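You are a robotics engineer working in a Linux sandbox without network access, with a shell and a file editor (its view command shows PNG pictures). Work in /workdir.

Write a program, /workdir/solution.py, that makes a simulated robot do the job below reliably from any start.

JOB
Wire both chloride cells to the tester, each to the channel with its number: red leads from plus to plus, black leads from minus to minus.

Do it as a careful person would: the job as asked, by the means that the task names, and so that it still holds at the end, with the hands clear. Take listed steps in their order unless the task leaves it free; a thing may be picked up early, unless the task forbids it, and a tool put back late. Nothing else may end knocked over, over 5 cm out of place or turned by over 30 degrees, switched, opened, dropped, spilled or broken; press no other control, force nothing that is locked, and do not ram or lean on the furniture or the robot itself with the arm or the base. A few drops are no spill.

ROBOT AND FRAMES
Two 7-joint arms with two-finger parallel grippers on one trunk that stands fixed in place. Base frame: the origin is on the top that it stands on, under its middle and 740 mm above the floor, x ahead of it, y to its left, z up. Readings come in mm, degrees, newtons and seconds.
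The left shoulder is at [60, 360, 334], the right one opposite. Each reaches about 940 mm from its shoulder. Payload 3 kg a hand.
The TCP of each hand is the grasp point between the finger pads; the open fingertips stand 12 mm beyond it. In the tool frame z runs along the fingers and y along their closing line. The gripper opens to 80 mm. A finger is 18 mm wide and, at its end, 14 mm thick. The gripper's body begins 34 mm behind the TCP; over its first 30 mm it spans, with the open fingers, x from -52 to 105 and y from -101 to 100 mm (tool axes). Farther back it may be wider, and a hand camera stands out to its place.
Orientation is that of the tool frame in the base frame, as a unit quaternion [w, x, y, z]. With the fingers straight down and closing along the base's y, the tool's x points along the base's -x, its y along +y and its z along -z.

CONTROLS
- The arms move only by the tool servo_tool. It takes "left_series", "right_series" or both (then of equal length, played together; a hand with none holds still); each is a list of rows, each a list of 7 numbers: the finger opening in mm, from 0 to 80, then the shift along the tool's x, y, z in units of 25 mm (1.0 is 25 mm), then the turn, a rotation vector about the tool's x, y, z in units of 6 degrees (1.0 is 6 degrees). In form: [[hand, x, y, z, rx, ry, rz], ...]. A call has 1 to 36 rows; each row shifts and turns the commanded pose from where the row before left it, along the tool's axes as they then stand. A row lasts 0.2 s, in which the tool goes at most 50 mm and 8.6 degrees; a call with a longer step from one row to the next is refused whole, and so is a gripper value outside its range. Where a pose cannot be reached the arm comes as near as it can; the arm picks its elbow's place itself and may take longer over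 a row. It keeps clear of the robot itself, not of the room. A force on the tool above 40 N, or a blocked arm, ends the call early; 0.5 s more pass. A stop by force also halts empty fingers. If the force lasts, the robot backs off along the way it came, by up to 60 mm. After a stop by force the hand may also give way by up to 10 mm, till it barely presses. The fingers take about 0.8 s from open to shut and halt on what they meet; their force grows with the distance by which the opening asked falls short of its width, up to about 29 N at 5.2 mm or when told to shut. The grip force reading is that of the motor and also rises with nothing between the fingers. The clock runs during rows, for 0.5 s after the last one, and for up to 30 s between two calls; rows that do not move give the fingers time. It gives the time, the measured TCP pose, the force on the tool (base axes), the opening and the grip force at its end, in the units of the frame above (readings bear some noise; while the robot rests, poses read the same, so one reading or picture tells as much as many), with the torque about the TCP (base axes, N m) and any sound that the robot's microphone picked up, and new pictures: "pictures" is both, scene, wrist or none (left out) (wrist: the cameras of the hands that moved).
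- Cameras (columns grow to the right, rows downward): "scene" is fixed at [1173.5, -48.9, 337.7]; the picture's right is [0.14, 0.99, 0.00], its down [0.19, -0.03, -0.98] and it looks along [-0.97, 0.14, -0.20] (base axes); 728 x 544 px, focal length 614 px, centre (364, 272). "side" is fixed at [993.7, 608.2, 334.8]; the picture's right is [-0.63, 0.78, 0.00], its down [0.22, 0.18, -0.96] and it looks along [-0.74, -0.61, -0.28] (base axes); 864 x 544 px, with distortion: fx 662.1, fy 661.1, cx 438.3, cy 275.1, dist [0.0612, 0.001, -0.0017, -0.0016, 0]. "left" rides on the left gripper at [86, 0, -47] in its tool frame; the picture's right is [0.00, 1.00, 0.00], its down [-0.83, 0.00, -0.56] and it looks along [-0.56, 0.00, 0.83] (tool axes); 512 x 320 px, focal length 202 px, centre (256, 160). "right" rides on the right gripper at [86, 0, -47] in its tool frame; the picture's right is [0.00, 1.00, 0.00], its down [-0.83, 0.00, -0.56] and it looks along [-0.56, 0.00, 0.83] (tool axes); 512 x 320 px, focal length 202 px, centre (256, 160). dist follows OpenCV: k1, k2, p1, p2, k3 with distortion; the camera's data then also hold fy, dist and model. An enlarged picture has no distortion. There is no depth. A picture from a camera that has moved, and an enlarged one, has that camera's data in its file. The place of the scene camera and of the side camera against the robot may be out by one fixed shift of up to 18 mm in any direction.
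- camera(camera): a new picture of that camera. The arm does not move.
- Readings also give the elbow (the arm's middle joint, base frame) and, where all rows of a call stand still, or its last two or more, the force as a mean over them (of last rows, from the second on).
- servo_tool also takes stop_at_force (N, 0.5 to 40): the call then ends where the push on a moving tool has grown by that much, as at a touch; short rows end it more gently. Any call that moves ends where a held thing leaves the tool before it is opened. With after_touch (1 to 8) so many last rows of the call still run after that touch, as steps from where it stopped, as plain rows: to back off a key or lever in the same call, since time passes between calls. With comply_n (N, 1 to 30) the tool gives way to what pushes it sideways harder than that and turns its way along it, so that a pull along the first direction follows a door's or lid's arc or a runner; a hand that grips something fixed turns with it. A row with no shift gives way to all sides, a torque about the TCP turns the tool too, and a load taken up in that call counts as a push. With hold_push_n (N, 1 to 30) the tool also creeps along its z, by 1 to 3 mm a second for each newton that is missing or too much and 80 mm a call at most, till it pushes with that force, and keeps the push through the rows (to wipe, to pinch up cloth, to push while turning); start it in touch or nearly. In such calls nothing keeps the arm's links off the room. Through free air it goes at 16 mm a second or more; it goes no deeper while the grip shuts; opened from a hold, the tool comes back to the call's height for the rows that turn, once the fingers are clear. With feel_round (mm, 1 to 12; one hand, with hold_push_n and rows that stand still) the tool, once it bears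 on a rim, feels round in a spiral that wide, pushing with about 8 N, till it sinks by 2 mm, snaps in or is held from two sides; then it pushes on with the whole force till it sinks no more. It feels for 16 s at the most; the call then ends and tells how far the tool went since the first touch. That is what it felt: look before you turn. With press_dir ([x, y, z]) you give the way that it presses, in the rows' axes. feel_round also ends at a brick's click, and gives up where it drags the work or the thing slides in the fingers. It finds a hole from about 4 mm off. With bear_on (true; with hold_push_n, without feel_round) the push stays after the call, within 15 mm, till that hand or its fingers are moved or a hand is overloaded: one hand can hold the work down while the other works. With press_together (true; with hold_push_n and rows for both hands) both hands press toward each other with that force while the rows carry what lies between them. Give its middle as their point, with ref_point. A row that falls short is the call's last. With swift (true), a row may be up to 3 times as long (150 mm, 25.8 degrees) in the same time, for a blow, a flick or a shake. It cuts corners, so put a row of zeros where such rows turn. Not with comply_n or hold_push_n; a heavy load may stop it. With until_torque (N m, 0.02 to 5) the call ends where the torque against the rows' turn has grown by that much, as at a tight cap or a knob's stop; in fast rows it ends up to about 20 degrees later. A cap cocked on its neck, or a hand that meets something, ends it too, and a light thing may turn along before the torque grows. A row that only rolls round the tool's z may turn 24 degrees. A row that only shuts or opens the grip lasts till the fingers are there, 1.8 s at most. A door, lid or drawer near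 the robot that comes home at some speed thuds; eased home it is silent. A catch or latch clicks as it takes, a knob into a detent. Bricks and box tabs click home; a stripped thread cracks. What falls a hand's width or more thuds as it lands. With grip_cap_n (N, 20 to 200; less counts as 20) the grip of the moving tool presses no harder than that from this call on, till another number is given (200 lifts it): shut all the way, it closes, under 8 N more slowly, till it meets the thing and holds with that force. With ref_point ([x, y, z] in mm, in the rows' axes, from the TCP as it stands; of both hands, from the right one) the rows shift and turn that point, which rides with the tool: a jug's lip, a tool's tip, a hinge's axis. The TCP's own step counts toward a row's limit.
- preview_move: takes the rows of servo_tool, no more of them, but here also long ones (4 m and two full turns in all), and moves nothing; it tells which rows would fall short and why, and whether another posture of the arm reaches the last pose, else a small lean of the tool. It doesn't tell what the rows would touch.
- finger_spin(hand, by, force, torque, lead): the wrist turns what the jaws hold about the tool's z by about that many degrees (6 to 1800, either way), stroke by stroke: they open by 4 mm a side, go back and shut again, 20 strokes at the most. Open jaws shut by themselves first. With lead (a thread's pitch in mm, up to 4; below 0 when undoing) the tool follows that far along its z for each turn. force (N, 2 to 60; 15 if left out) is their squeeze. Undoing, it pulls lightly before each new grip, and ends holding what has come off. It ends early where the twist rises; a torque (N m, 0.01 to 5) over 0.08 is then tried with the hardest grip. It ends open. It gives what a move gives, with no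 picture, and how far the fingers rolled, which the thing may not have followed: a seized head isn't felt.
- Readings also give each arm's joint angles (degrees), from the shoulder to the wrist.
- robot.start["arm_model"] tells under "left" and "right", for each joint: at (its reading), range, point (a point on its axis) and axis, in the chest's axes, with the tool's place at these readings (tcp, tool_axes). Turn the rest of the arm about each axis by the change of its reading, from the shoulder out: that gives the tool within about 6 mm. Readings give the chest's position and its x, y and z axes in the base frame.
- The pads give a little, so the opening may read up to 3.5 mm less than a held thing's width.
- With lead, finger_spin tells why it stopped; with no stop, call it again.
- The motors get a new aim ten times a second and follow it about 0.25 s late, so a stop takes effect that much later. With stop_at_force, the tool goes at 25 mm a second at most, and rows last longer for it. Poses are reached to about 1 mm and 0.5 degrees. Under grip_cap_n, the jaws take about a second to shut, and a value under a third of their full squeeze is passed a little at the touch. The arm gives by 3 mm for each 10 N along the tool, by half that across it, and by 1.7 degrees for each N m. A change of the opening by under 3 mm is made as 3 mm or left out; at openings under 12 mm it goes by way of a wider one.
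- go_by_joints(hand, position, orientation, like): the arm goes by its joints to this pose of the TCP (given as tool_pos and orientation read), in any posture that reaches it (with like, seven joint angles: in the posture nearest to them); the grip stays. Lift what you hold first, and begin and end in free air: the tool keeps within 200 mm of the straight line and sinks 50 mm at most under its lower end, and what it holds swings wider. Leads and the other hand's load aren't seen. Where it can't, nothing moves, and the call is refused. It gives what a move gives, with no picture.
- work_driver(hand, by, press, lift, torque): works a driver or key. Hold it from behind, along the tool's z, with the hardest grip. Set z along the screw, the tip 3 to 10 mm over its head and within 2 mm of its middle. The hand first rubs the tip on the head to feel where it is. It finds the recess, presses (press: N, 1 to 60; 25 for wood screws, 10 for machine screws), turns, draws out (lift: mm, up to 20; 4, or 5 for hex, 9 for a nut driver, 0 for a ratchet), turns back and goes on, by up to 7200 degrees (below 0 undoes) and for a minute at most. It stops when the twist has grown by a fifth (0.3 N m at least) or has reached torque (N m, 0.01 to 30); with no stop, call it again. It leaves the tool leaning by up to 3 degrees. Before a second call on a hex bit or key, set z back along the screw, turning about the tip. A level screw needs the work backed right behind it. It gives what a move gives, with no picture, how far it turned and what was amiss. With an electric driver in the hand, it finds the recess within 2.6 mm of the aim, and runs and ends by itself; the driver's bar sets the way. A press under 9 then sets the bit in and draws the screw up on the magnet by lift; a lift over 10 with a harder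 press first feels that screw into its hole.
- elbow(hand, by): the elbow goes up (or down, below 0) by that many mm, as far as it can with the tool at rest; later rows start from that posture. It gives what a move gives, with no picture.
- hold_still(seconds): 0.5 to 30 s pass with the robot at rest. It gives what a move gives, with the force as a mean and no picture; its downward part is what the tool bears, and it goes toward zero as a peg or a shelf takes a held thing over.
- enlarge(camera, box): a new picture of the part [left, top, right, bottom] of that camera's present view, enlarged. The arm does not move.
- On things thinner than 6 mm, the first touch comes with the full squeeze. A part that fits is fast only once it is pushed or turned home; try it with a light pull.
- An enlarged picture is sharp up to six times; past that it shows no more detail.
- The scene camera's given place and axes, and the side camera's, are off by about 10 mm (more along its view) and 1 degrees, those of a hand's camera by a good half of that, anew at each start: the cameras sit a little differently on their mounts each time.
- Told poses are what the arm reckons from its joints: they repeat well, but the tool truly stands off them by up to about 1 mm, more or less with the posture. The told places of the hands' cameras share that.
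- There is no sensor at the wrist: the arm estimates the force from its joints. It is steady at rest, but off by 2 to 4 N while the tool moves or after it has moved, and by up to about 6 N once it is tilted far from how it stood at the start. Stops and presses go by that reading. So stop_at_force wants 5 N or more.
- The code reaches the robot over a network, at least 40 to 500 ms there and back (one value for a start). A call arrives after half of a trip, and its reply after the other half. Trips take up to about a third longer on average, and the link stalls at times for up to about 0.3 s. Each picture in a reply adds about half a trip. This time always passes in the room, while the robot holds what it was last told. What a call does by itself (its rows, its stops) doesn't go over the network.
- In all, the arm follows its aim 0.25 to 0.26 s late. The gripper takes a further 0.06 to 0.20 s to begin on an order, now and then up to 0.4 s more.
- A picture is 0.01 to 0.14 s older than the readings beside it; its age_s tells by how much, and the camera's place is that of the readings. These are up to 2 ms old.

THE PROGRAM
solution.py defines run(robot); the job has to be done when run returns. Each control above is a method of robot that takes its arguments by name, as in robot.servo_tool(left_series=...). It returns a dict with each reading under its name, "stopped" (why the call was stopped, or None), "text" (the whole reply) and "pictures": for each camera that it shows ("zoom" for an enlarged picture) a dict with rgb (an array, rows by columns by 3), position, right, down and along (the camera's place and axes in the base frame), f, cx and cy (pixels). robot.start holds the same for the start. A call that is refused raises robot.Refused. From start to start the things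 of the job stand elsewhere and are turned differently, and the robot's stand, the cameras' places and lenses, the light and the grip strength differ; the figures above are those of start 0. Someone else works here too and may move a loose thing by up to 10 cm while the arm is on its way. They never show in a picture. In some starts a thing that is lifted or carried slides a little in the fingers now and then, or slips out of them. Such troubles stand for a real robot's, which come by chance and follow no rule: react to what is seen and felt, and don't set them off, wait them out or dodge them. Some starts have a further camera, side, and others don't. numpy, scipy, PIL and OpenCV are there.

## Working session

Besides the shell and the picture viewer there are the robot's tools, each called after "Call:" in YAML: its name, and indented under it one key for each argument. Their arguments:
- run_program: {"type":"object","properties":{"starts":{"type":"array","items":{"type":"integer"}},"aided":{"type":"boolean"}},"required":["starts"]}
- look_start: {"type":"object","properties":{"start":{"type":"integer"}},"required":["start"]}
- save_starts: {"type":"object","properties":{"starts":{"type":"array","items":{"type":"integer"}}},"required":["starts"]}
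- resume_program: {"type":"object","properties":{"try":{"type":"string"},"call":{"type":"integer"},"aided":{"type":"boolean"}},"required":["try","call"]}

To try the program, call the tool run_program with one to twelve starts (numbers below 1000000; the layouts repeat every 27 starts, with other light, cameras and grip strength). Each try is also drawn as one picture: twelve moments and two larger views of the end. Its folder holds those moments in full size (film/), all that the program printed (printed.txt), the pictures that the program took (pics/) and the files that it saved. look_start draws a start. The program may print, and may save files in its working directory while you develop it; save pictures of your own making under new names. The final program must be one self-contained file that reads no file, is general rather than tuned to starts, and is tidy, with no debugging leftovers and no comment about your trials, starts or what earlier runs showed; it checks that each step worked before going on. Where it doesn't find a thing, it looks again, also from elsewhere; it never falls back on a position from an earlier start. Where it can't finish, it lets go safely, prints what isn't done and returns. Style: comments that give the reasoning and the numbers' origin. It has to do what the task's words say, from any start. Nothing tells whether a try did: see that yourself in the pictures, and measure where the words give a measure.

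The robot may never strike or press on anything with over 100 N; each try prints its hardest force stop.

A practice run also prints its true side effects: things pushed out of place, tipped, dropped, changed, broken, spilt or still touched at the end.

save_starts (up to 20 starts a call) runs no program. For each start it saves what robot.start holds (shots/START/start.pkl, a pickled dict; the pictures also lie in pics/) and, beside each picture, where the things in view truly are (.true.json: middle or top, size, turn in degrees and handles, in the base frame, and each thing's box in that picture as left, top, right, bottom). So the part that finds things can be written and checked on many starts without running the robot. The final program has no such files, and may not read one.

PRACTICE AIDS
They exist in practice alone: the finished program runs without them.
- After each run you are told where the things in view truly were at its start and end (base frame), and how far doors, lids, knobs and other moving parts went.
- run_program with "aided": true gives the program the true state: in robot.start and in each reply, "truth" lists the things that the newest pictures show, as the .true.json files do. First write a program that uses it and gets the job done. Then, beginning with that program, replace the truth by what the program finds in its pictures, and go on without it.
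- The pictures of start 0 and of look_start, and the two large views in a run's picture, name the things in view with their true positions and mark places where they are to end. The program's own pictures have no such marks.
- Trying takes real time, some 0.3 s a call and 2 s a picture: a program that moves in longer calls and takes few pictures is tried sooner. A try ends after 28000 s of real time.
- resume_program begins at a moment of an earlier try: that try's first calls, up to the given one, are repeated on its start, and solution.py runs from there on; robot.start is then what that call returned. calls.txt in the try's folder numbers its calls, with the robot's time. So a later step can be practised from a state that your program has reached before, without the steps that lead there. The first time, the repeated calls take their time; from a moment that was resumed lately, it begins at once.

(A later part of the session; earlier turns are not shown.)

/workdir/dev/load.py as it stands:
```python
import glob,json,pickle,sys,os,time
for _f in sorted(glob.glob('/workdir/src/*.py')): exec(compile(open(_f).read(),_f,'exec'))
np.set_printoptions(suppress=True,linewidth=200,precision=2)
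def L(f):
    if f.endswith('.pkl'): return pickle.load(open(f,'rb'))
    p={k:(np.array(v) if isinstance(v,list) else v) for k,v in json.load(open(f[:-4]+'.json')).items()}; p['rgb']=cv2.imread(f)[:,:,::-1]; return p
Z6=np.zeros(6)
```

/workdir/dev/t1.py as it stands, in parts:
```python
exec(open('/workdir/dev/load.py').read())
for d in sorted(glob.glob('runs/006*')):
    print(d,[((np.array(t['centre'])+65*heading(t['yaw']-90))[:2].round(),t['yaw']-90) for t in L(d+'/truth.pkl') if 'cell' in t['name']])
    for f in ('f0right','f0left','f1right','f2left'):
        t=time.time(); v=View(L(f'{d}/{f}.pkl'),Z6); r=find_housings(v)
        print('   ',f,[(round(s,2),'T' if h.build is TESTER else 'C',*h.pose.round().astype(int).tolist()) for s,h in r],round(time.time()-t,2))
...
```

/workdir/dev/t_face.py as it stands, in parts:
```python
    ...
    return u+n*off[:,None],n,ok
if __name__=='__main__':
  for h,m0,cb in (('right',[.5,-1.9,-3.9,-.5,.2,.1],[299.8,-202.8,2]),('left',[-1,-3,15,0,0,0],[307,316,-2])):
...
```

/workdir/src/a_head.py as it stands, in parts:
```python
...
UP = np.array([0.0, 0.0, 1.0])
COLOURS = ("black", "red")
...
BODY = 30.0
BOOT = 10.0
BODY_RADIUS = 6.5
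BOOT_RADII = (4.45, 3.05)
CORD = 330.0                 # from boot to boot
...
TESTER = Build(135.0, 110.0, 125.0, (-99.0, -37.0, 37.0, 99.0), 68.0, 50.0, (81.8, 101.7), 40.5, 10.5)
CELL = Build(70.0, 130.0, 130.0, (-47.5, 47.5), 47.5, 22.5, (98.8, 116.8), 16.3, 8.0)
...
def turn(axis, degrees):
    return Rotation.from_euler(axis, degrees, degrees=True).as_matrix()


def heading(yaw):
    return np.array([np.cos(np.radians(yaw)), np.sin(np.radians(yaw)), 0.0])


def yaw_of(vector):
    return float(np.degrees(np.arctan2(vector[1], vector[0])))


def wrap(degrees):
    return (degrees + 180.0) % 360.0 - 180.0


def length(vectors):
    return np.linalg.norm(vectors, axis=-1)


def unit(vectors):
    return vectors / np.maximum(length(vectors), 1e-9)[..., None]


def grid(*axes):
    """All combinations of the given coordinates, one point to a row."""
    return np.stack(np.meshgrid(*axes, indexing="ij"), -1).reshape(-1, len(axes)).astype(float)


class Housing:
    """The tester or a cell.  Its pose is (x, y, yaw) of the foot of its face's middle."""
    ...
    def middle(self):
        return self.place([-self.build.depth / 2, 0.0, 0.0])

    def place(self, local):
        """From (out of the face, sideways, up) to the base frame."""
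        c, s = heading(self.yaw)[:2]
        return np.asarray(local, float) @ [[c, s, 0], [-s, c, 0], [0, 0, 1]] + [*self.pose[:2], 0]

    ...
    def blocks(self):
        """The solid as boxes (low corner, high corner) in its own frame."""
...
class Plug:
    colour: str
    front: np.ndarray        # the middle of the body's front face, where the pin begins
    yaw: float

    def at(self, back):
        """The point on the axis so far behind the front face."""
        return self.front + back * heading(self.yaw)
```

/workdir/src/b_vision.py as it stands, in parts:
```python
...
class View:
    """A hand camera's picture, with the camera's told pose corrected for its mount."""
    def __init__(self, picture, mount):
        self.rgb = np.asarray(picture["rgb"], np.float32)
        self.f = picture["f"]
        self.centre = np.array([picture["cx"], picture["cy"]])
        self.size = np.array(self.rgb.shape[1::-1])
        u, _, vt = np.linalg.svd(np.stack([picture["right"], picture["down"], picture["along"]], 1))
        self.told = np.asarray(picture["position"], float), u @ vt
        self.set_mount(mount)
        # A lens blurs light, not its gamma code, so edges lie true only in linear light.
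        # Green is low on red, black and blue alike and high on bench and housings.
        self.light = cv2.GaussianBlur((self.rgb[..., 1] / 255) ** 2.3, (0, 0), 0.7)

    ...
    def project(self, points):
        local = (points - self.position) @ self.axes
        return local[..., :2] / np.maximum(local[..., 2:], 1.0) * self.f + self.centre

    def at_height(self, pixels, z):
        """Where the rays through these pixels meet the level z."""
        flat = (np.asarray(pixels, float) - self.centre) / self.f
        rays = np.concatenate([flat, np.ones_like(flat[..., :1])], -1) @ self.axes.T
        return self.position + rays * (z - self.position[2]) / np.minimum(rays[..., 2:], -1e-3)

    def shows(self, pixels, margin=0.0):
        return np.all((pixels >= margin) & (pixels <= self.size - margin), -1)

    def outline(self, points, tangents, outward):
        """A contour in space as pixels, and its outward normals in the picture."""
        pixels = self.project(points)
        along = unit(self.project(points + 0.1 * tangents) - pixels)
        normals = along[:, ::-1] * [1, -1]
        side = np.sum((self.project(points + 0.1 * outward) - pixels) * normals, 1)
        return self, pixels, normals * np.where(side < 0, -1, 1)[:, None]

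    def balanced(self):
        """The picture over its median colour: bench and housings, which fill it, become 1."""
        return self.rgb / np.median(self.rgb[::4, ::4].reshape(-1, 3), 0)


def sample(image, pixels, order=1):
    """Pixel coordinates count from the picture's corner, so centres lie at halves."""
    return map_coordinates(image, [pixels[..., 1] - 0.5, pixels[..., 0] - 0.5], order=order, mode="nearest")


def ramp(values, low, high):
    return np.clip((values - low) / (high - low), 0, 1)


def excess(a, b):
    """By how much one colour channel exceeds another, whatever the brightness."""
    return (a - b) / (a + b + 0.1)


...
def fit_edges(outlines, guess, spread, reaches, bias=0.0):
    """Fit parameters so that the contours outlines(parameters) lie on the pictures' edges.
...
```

View /workdir/tmp/v.png

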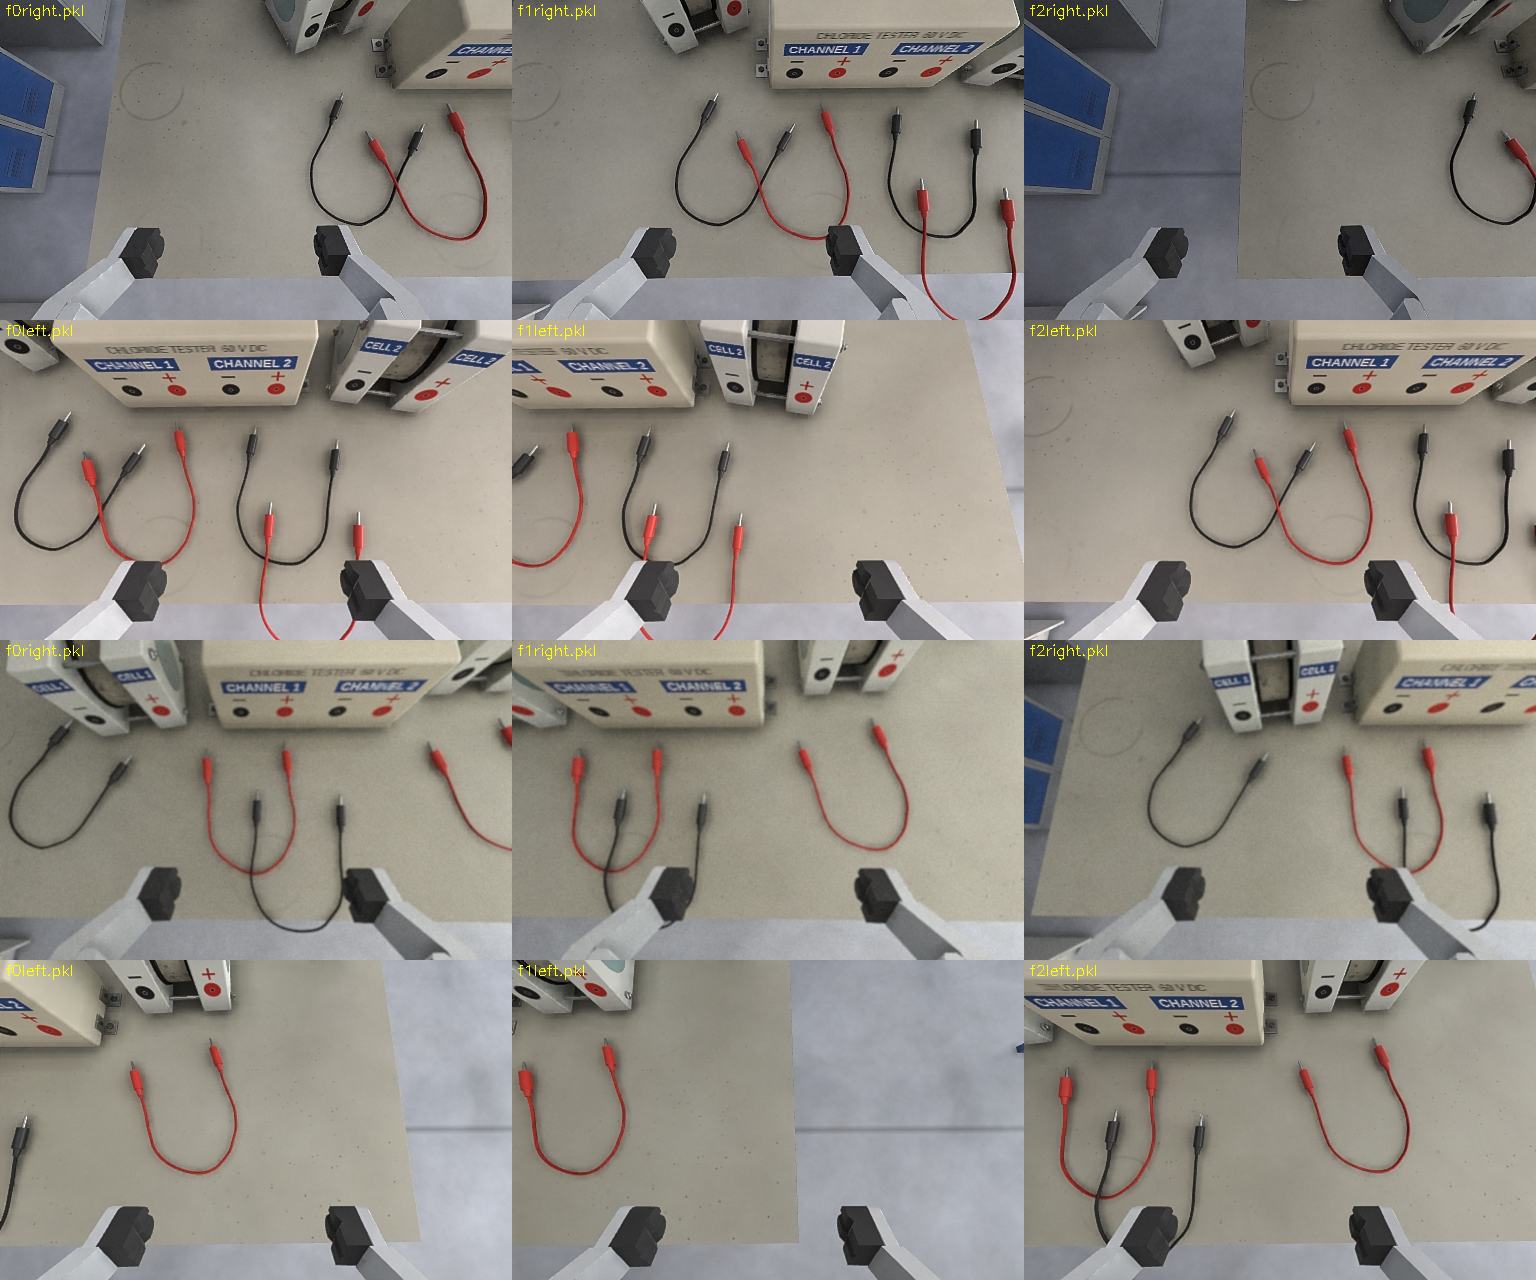

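```bash
cd /workdir && cat > src/c_leads.py <<'E'


# --------------------------------------------------------------------------------- leads

def plug_outline(view, front, yaw, pitch=0.0):
    """A plug's silhouette: the flanks of body and boot, and the body's two rims."""
    axis = heading(yaw) * np.cos(np.radians(pitch)) + UP * np.sin(np.radians(pitch))
    camera_back = (view.position - front) @ axis
    towards = view.position - front - camera_back * axis
    distance, towards = length(towards), unit(towards)
    across = np.cross(axis, towards)
    on_boot = np.linspace(0.3, 0.85, 6)
    backs = np.r_[np.linspace(1.5, BODY - 2, 24), BODY + BOOT * on_boot]
    radii = np.r_[np.full(24, BODY_RADIUS), np.interp(on_boot, [0, 1], BOOT_RADII)][:, None]
    points, tangents, outward = [], [], []
    for side in (-1, 1):
        rim = radii / distance * towards + side * np.sqrt(1 - (radii / distance) ** 2) * across
        points.append(front + backs[:, None] * axis + radii * rim)
        tangents.append(np.tile(axis, (len(backs), 1)))
        outward.append(np.tile(side * across, (len(backs), 1)))
    # Of an end face, the far rim borders on the background if the face is in view.  Pin
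    # and boot cover the middle of the rims.
    for back, way, shares in ((0.0, -1, np.linspace(0.45, 0.8, 6)), (BODY, 1, np.array([0.78, 0.85]))):
        shares = np.r_[-shares, shares][:, None]
        near = np.sign((back - camera_back) * way)
        rim = shares * across + near * np.sqrt(1 - shares ** 2) * towards
        points.append(front + back * axis + BODY_RADIUS * rim)
        tangents.append(np.cross(axis, rim))
        outward.append(np.tile(way * axis, (len(shares), 1)))
    return view.outline(np.vstack(points), np.vstack(tangents), np.vstack(outward))


def colour_at(view, plug):
    """The colour of the plug's body, or None if nothing dark or red is there."""
    pixels = view.project(np.array([plug.at(back) for back in np.linspace(3, 15, 7)]))
    flanks = view.project(np.array([plug.at(4.0) + side * heading(plug.yaw + 90) for side in (-12, 12)]))
    r, g, _ = (np.median(sample(channel, pixels)) for channel in cv2.split(view.rgb / 255))
    if excess(r, g) > 0.2:
        return "red"
    return "black" if g < 0.85 * sample(view.rgb[..., 1] / 255, flanks).max() else None


def fit_plug(view, plug, slack):
    """The plug as this picture shows it within slack mm at the same height, or None."""
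    height = plug.front[2]
    reach = max(slack * view.f / length(plug.front - view.position), 4.0)
    # The middle, not the front, is fitted, so that place and yaw are independent.
    def placed(values):
        return np.array([*values[:2], height]) - BODY / 2 * heading(values[2]), values[2]

    values, misses = fit_edges(lambda v: [plug_outline(view, *placed(v))], [*plug.at(BODY / 2)[:2], plug.yaw],
                               [slack, slack, 3 * slack], [reach, reach * 0.7, reach / 2, reach / 3, 3, 2.5])
    fitted = Plug(plug.colour, *placed(values))
    matched = np.abs(misses) < 1.5
    flanks, rim = matched[:60].mean(), matched[60:72].mean()
    return fitted if flanks > 0.45 and rim > 0.3 and colour_at(view, fitted) == plug.colour else None


class BenchMap:
    """A picture laid flat on the bench, a millimetre to a pixel, as red and black ink.

    hidden lists convex solids, by their corners, that cover parts of the picture.
    """
    LEVEL = 5.0              # between the axes of a lying cord and a lying plug
    SIZE = (640, 900)
    STEP = 5.0               # of a traced cord

    def __init__(self, view, hidden):
        self.view = view
        self.origin = np.array([130.0, view.at_height(view.size / 2, 0.0)[1] - self.SIZE[1] / 2])
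        points = grid(*(o + np.arange(n) + 0.5 for o, n in zip(self.origin, self.SIZE)), [self.LEVEL])
        pixels = view.project(points).reshape(*self.SIZE, 2)
        free = np.ones(view.rgb.shape[:2], np.uint8)
        for corners in hidden:
            cv2.fillConvexPoly(free, cv2.convexHull(view.project(corners).clip(-5000, 5000).astype(np.int32)), 0)
        self.seen = ((sample(free, pixels, 0) > 0) & view.shows(pixels, 1)).astype(np.float32)
        flat = cv2.remap(view.rgb, (pixels - 0.5).astype(np.float32), None, cv2.INTER_CUBIC,
                         borderMode=cv2.BORDER_REPLICATE)
        flat = cv2.GaussianBlur(flat, (0, 0), 0.8)
        # Closing with a square wider than two plugs leaves the bare bench with its shadows.
        bare = cv2.morphologyEx(cv2.GaussianBlur(flat, (0, 0), 2), cv2.MORPH_CLOSE, np.ones((33, 33)))
        r, g, _ = cv2.split(flat / np.maximum(bare, 20))
        red = ramp(excess(r, g), 0.06, 0.22)
        self.ink = {"red": red * self.seen, "black": ramp(g, 0.84, 0.62) * (1 - cv2.dilate(red, np.ones((3, 3)))) * self.seen}

    def value(self, image, points):
        return sample(image, (points[..., :2] - self.origin)[..., ::-1])

    def apparent(self, point):
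        """Where a point above the bench shows on the map."""
        return self.view.at_height(self.view.project(point), self.LEVEL)

    def plugs(self, colour):
        """The lying plugs of this colour, the clearest first."""
        ink = self.ink[colour]
        # Points as (behind the body's middle, sideways), with the ink due there and a weight.
        parts = ((grid(np.arange(-12, 13, 4), [-4, 0, 4]), 1, 4), (grid([18, 22, 26, 30], [0]), 1, 1),
                 (grid(np.arange(-12, 13, 6), [-11, 11]), 0, 1.5), (grid([22, 26], [-8, 8]), 0, 0.5),
                 (grid([-19, -22], [-5, 5]), 0, 1), (grid([-38, -42, -46], [-2, 0, 2]), 0, 0.7))
        middles = np.argwhere(cv2.blur(ink, (9, 9))[::2, ::2] > 0.6) * 2 + self.origin + 0.5
        yaws = np.arange(-180, 180, 6)
        scores = np.zeros((len(middles), len(yaws)))
        for column, yaw in enumerate(yaws):
            for points, due, weight in parts:
                found = self.value(ink, middles[:, None] + points @ turn("z", yaw)[:2, :2].T).mean(1)
                scores[:, column] += weight * (1 - np.abs(found - due)) / sum(part[2] for part in parts)
        plugs = []
        for row in np.argsort(-scores.max(1)):
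            yaw = float(yaws[scores[row].argmax()])
            plug = Plug(colour, np.array([*middles[row], BODY_RADIUS]) - BODY / 2 * heading(yaw), yaw, scores[row].max())
            if plug.score > 0.78 and all(length(plug.at(b) - other.at(a)) > 10 for other in plugs
                                         for a in (5, 15, 25, 35) for b in (10, 20)):
                plugs.append(plug)
        return plugs

    def follow(self, plug):
        """Beam search along the first half of a plug's cord: paths, end headings and costs."""
        boot, beyond = (self.apparent(plug.at(BODY + BOOT + d)) for d in (0, 5))
        bends = np.array([-20, -11, -5, 0, 5, 11, 20])
        paths, yaws, costs = boot[None, None, :2], np.array([yaw_of(beyond - boot)]), np.zeros(1)
        ink = cv2.GaussianBlur(self.ink[plug.colour], (0, 0), 1.0)
        for _ in range(round(CORD / 2 / self.STEP)):
            parents = np.repeat(np.arange(len(yaws)), len(bends))
            bend = np.tile(bends, len(yaws))
            yaws = yaws[parents] + bend
            ahead = np.c_[np.cos(np.radians(yaws)), np.sin(np.radians(yaws))]
            ends = paths[parents, -1] + self.STEP * ahead
            blank = 1 - np.minimum(self.value(ink, ends) * 1.3, 1)
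            # A hidden stretch is neither for nor against a path.
            costs = costs[parents] + np.where(self.value(self.seen, ends) > 0.5, blank, 0.3) + (bend / 35) ** 2
            order = np.argsort(costs)
            cells = np.c_[ends / 2.5, yaws / 10][order].round().astype(int) @ [1 << 24, 1 << 12, 1]
            keep = order[np.sort(np.unique(cells, return_index=True)[1])[:700]]
            paths = np.concatenate([paths[parents[keep]], ends[keep, None]], 1)
            yaws, costs = yaws[keep], costs[keep]
        return paths, yaws, costs

    @staticmethod
    def join(first, second):
        """The cost of two traced halves being one cord, and that cord."""
        (paths_a, yaws_a, costs_a), (paths_b, yaws_b, costs_b) = first, second
        gap = paths_b[None, :, -1] - paths_a[:, None, -1]
        ahead = np.c_[np.cos(np.radians(yaws_a)), np.sin(np.radians(yaws_a))][:, None]
        along = np.sum(gap * ahead, -1)
        aside = length(gap - along[..., None] * ahead)
        kink = wrap(yaws_b[None] - yaws_a[:, None] + 180)
        costs = costs_a[:, None] + costs_b[None] + np.hypot(along / 10, np.hypot(aside / 5, kink / 20))
        i, j = np.unravel_index(costs.argmin(), costs.shape)
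        return float(costs[i, j]), np.vstack([paths_a[i], paths_b[j][::-1]])
E
python - <<'E'
import re
s=open('/workdir/src/a_head.py').read()
s=s.replace("    yaw: float\n\n    def at","    yaw: float\n    score: float = 1.0\n\n    def at")
open('/workdir/src/a_head.py','w').write(s)
E
cat > dev/t2.py <<'E'
exec(open('/workdir/dev/load.py').read())
def box(lo,hi): return grid(*zip(lo,hi))
def fingers(p,w=80):
    A=np.stack([p['right'],p['down'],p['along']],1); B=np.array([[0,1,0],[-.83,0,-.56],[-.56,0,.83]]).T
    R=A@B.T; t=p['position']-R@[86,0,-47]
    return [t+box([-16,s*(w/2-8),-34],[16,s*(w/2+34),20])@R.T for s in (-1,1)]
def draw(m,plugs,cords=()):
    im=np.full((*m.SIZE,3),255.); im-=m.ink['black'][...,None]*255; im-=m.ink['red'][...,None]*[255,255,0]; im=im.clip(0,255)*(.8+.2*m.seen[...,None]); im=im.astype(np.uint8)
    P=lambda x:tuple(int(v) for v in (x[:2]-m.origin)[::-1])
    for c in cords: cv2.polylines(im,[np.array([P(x) for x in c])],False,(0,200,0),1)
    for p in plugs: cv2.arrowedLine(im,P(p.at(30)),P(p.at(-18)),(255,120,0),2); cv2.putText(im,'%.2f'%p.score,P(p.at(-22)),0,.5,(255,0,0))
    return im
if __name__=='__main__':
  ims=[]
  for d in sorted(glob.glob('runs/006*')):
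    for f in ('f0right','f0left'):
        p=L(f'{d}/{f}.pkl'); v=View(p,Z6); t=time.time()
        H=[Housing(CELL,[*(np.array(t_['centre'])+65*heading(t_['yaw']-90))[:2],t_['yaw']-90]) for t_ in L(d+'/truth.pkl') if 'cell' in t_['name']]
        H.append(Housing(TESTER,[318,np.mean([h.middle[1] for h in H]),0]))
        hid=[h.place(box(np.array(lo)-5,np.array(hi)+5)) for h in H for lo,hi in h.blocks()]+fingers(p)
        m=BenchMap(v,hid); allp=[];cords=[]; t1=time.time()
        for c in COLOURS:
            P=m.plugs(c); allp+=P; F=[m.follow(q) for q in P]; out=[]
            for i,j in itertools.combinations(range(len(P)),2):
                cost,cord=m.join(F[i],F[j]); out.append((round(cost,1),round(length(np.diff(cord,axis=0)).sum()),round(float((cord[len(cord)//2]-cord[len(cord)//2-1])@unit(cord[len(cord)//2-1]-cord[len(cord)//2-2])))))
                if cost<22: cords.append(cord)
            print(d[-8:],f,c,len(P),sorted(out)[:4])
        print('    ',round(t1-t,2),round(time.time()-t1,2))
        ims.append(cv2.resize(draw(m,allp,cords)[100:],None,fx=.7,fy=.7,interpolation=cv2.INTER_AREA))
  cv2.imwrite('tmp/v.png',np.vstack([np.hstack(ims[i:i+3]) for i in range(0,12,3)]))
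E
python dev/t2.py
```

```text
6_start1 f0right black 4 [(13.3, 339, 8), (32.7, 493, -162), (41.3, 640, -310), (51.1, 676, -346)]
6_start1 f0right red 4 [(5.7, 332, -2), (19.5, 355, -23), (20.3, 439, 109), (46.8, 516, -185)]
     0.11 0.82
6_start1 f0left black 12 [(5.5, 334, 4), (5.8, 342, 12), (6.8, 346, 16), (7.2, 355, 25)]
6_start1 f0left red 4 [(11.8, 335, 4), (22.9, 473, 143), (29.0, 508, 178), (46.4, 524, 193)]
     0.08 3.49
_start11 f0right black 11 [(1.8, 331, -1), (2.2, 336, -6), (8.4, 337, -7), (10.1, 334, 4)]
_start11 f0right red 3 [(2.2, 339, 9), (40.8, 696, -366), (41.8, 698, 367)]
     0.08 2.79
_start11 f0left black 4 [(14.2, 354, -24), (24.5, 428, 98), (28.9, 336, -5), (32.1, 482, -152)]
_start11 f0left red 3 [(6.3, 356, 26), (41.6, 595, -265), (44.0, 615, -285)]
     0.06 0.65
_start13 f0right black 13 [(9.3, 332, 2), (11.3, 336, 5), (22.0, 332, -1), (24.0, 394, 64)]
_start13 f0right red 2 [(6.2, 338, 7)]
     0.07 3.57
_start13 f0left black 5 [(11.0, 335, -3), (19.8, 342, -9), (24.9, 432, 101), (27.9, 344, -1)]
_start13 f0left red 6 [(3.0, 338, -8), (25.9, 462, 132), (27.0, 373, -43), (28.7, 436, 106)]
     0.07 1.36
_start15 f0right black 3 [(6.9, 332, -2), (16.2, 455, -125), (23.0, 445, 115)]
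_start15 f0right red 2 [(3.7, 331, -1)]
     0.07 0.39
_start15 f0left black 8 [(5.4, 333, -3), (13.1, 351, -21), (15.8, 333, -2), (16.2, 333, 0)]
_start15 f0left red 5 [(9.8, 331, -1), (39.3, 548, -216), (40.5, 562, -231), (57.5, 713, -369)]
     0.07 1.98
6_start4 f0right black 5 [(14.1, 334, -4), (28.0, 531, -201), (31.0, 459, 129), (55.9, 601, 261)]
6_start4 f0right red 3 [(11.4, 330, 0), (16.3, 369, 39), (24.4, 449, 119)]
     0.08 0.89
6_start4 f0left black 4 [(14.9, 331, -1), (15.4, 330, 0), (22.1, 337, 0), (23.6, 406, 76)]
6_start4 f0left red 7 [(8.9, 333, -3), (12.3, 335, 5), (17.0, 428, 98), (19.9, 513, -183)]
     0.07 1.47
6_start9 f0right black 6 [(7.2, 334, -4), (24.4, 398, 68), (31.0, 365, -32), (34.0, 520, -190)]
6_start9 f0right red 3 [(10.7, 339, -4), (31.8, 526, -196), (44.3, 605, -275)]
     0.06 1.03
6_start9 f0left black 3 [(10.0, 339, -9), (23.8, 339, 8), (27.6, 481, 151)]
6_start9 f0left red 4 [(15.7, 333, -3), (34.4, 543, -213), (42.4, 621, -291), (48.5, 604, -274)]
     0.07 0.59
```

View /workdir/tmp/v.png

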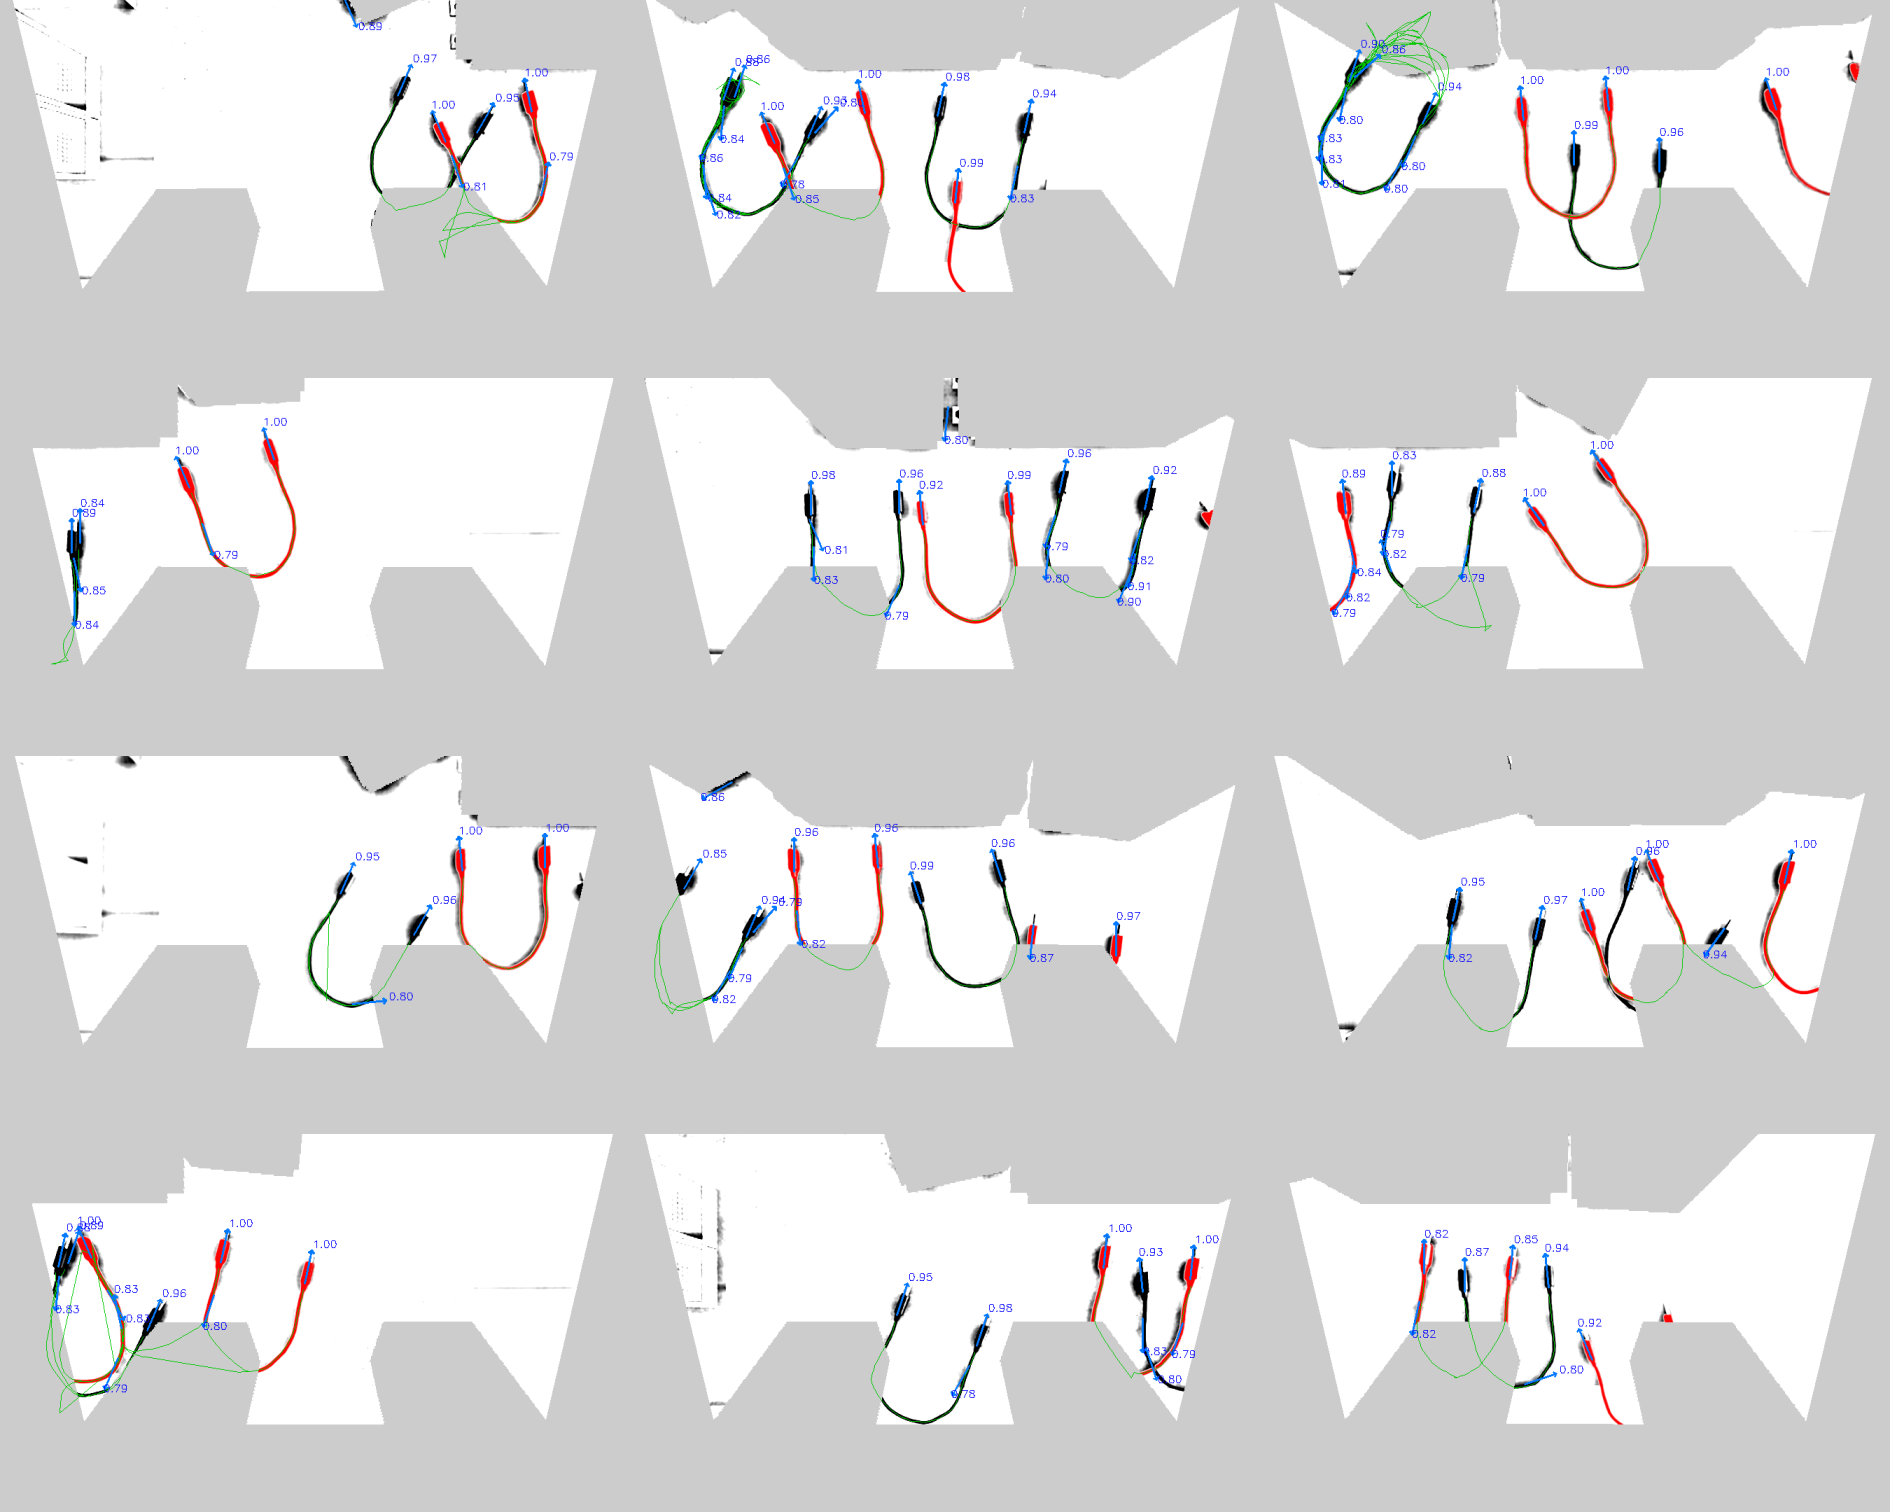

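```bash
cd /workdir && python - <<'E'
exec(open('/workdir/dev/load.py').read())
ims=[]
for d in sorted(glob.glob('runs/006*')):
    for f in ('z1right','z2left'):
        p=L(f'{d}/{f}.pkl'); ims.append(p['rgb'][:,:,::-1])
        v=View(p,Z6); b=v.balanced(); e=excess(b[...,0],b[...,1])
        print(d,f,np.median(v.rgb.reshape(-1,3),0),'red excess p99.7',np.percentile(e,99.7).round(2),'g at red',np.median(b[...,1][e>np.percentile(e,99.7)]).round(2))
cv2.imwrite('tmp/v.png',np.vstack([np.hstack(ims[i:i+3]) for i in range(0,12,3)]))
E
```

```text
runs/006_start1 z1right [143. 138. 129.] red excess p99.7 0.53 g at red 0.23
runs/006_start1 z2left [167. 157. 145.] red excess p99.7 0.51 g at red 0.25
runs/006_start11 z1right [136. 132. 116.] red excess p99.7 0.48 g at red 0.24
runs/006_start11 z2left [167. 162. 148.] red excess p99.7 0.52 g at red 0.23
runs/006_start13 z1right [132. 132. 120.] red excess p99.7 0.55 g at red 0.23
runs/006_start13 z2left [174. 172. 160.] red excess p99.7 0.51 g at red 0.26
runs/006_start15 z1right [140. 135. 123.] red excess p99.7 0.46 g at red 0.28
runs/006_start15 z2left [160. 157. 144.] red excess p99.7 0.51 g at red 0.24
runs/006_start4 z1right [136. 133. 118.] red excess p99.7 0.56 g at red 0.14
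runs/006_start4 z2left [153. 146. 135.] red excess p99.7 0.55 g at red 0.23
runs/006_start9 z1right [117. 120. 113.] red excess p99.7 0.54 g at red 0.23
runs/006_start9 z2left [125. 129. 120.] red excess p99.7 0.52 g at red 0.25
```

View /workdir/tmp/v.png

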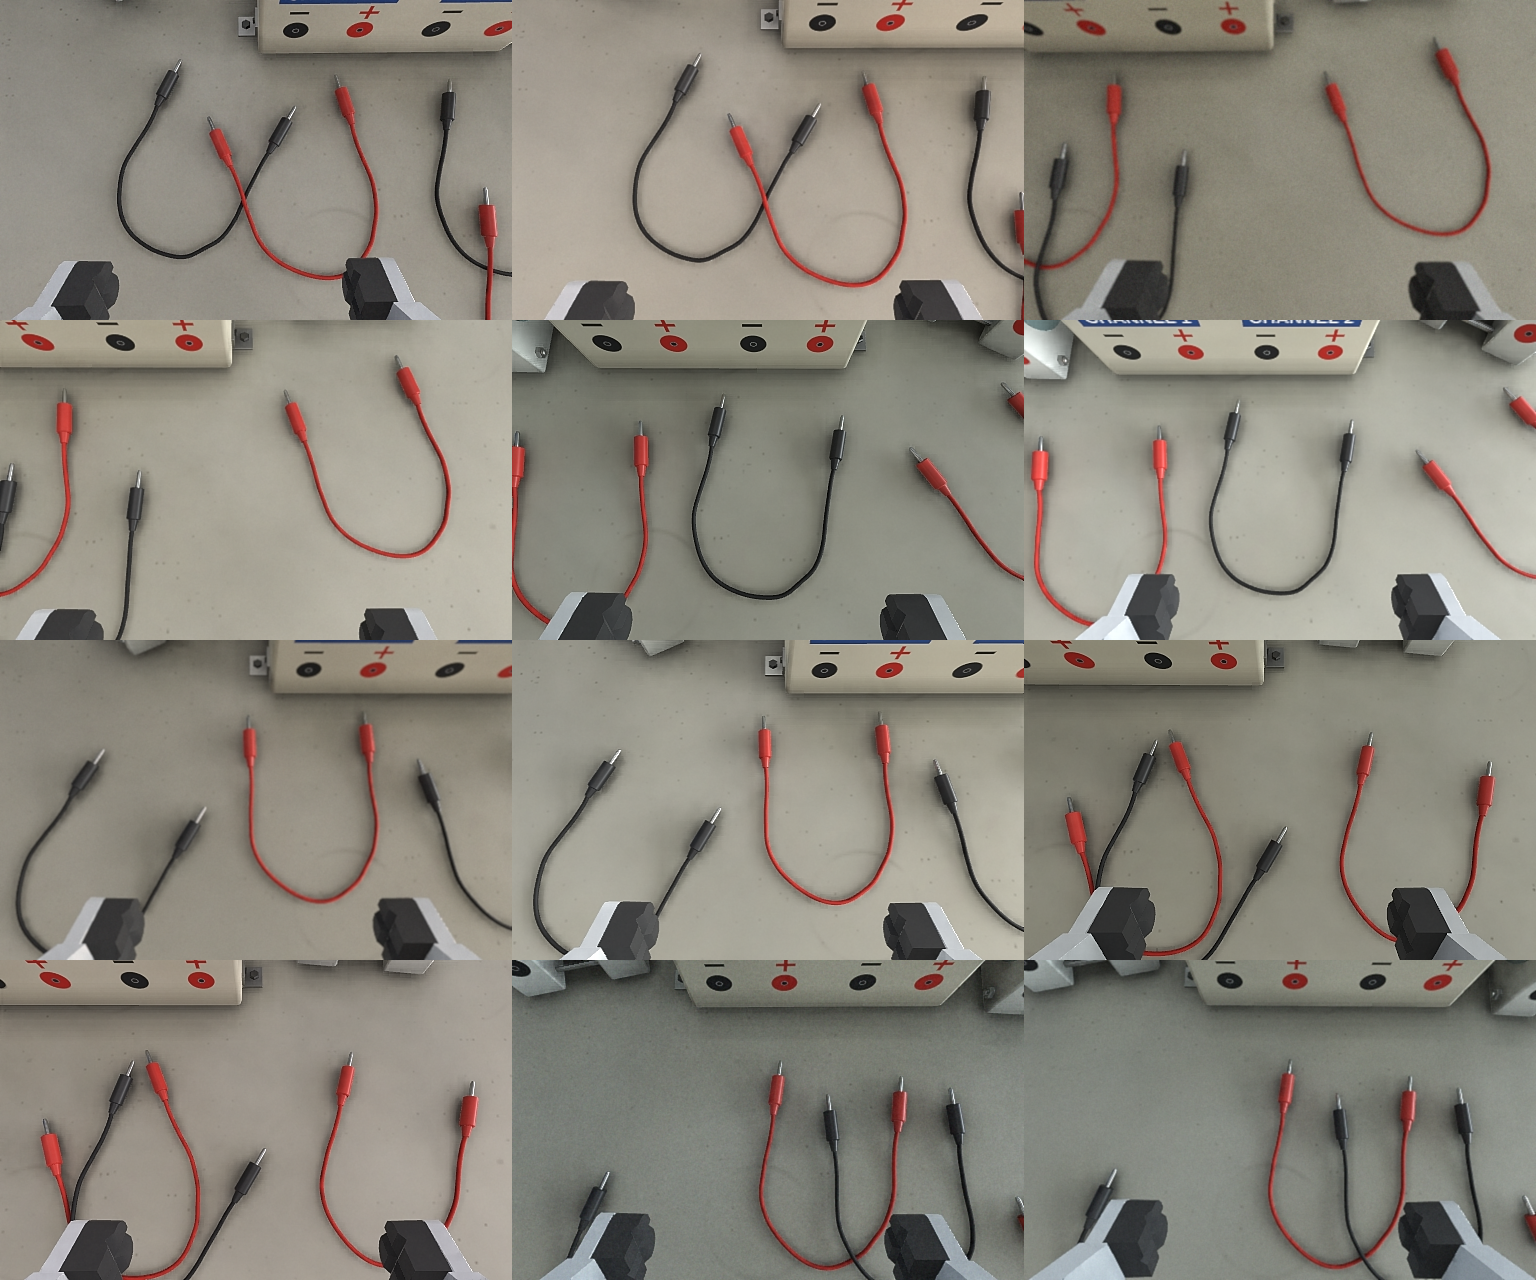

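```bash
cd /workdir && python - <<'E'
s=open('src/c_leads.py').read()
a=s.index("        red = ramp(excess(r, g), 0.06, 0.22)"); b=s.index("    def value(")
s=s[:a]+'''        # Against the bench, red has an excess of 0.5, black a green of 0.3 and shadow of 0.75.
        red = ramp(excess(r, g), 0.12, 0.34)
        black = ramp(g, 0.72, 0.52) * ramp(excess(r, g), 0.16, 0.08)
        self.ink = {"red": red * self.seen, "black": cv2.morphologyEx(black, cv2.MORPH_CLOSE, np.ones((3, 3))) * self.seen}

'''+s[b:]
a=s.index("        parts = ((grid(np.arange(-12"); b=s.index("        plugs = []")
s=s[:a]+'''        parts = ((grid([-12, -8, -4, 0], [-4.5, 0, 4.5]), 1, 2), (grid([0, 4, 8, 12], [-4.5, 0, 4.5]), 1, 2),
                 (grid([18, 22, 26, 30], [0]), 1, 1), (grid(np.arange(-12, 13, 6), [-11, 11]), 0, 1.5),
                 (grid([24, 28], [-7, 7]), 0, 0.7), (grid([-19, -22], [-5, 5]), 0, 1),
                 (grid([-38, -42, -46], [-2, 0, 2]), 0, 0.7))
        whole = cv2.erode(self.seen, np.ones((25, 25)))
        middles = np.argwhere((cv2.blur(ink, (9, 9)) * whole)[::2, ::2] > 0.7) * 2 + self.origin + 0.5
        yaws = np.arange(-180, 180, 6)
        scores = np.zeros((len(middles), len(yaws)))
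        for column, yaw in enumerate(yaws):
            for points, due, weight in parts:
                places = middles[:, None] + points @ turn("z", yaw)[:2, :2].T
                fits = (1 - np.abs(self.value(ink, places) - due)) * (0.5 + 0.5 * self.value(self.seen, places))
                scores[:, column] += weight * fits.mean(1) / sum(part[2] for part in parts)
'''+s[b:]
s=s.replace("self.value(ink, ends) * 1.3","self.value(ink, ends) * 1.8")
open('src/c_leads.py','w').write(s)
E
sed -i "s/for f in ('f0right','f0left'):/for f in sys.argv[1:]:/" dev/t2.py && sed -i 's/plug.score > 0.78/plug.score > 0.74/' src/c_leads.py && python dev/t2.py z1right z2left
```

```text
6_start1 z1right black 3 [(6.9, 332, -1), (36.5, 538, 194), (37.0, 553, 195)]
6_start1 z1right red 2 [(4.7, 331, -1)]
     0.11 0.4
6_start1 z2left black 3 [(6.7, 345, 15), (31.9, 574, 243), (34.9, 565, 223)]
6_start1 z2left red 2 [(6.8, 337, 7)]
     0.08 0.42
_start11 z1right black 2 [(22.0, 348, -16)]
_start11 z1right red 3 [(6.0, 341, 10), (35.7, 623, 293), (36.4, 598, -268)]
     0.07 0.42
_start11 z2left black 1 []
_start11 z2left red 3 [(6.2, 340, 10), (36.3, 626, 295), (36.4, 596, -265)]
     0.07 0.32
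_start13 z1right black 2 [(2.0, 337, 7)]
_start13 z1right red 2 [(50.8, 685, -351)]
     0.06 0.24
_start13 z2left black 2 [(2.6, 342, -11)]
_start13 z2left red 3 [(20.3, 332, 2), (48.6, 674, -343), (59.1, 708, -363)]
     0.06 0.33
_start15 z1right black 3 [(17.4, 336, -4), (36.6, 517, 182), (55.2, 634, 257)]
_start15 z1right red 2 [(3.1, 333, 3)]
     0.06 0.38
_start15 z2left black 3 [(17.9, 331, 1), (36.2, 521, 190), (50.8, 621, 261)]
_start15 z2left red 2 [(3.8, 331, 1)]
     0.06 0.39
6_start4 z1right black 2 [(13.0, 337, 1)]
6_start4 z1right red 4 [(10.7, 338, -8), (11.4, 339, -9), (22.3, 454, 124), (25.6, 492, 161)]
     0.07 0.55
6_start4 z2left black 2 [(13.1, 339, 9)]
6_start4 z2left red 4 [(9.7, 330, 0), (10.9, 336, -6), (22.1, 459, 129), (27.7, 471, 141)]
     0.06 0.55
6_start9 z1right black 2 [(13.9, 337, -7)]
6_start9 z1right red 2 [(6.0, 331, 1)]
     0.06 0.24
6_start9 z2left black 2 [(13.5, 336, -6)]
6_start9 z2left red 2 [(6.7, 334, 4)]
     0.06 0.24
```

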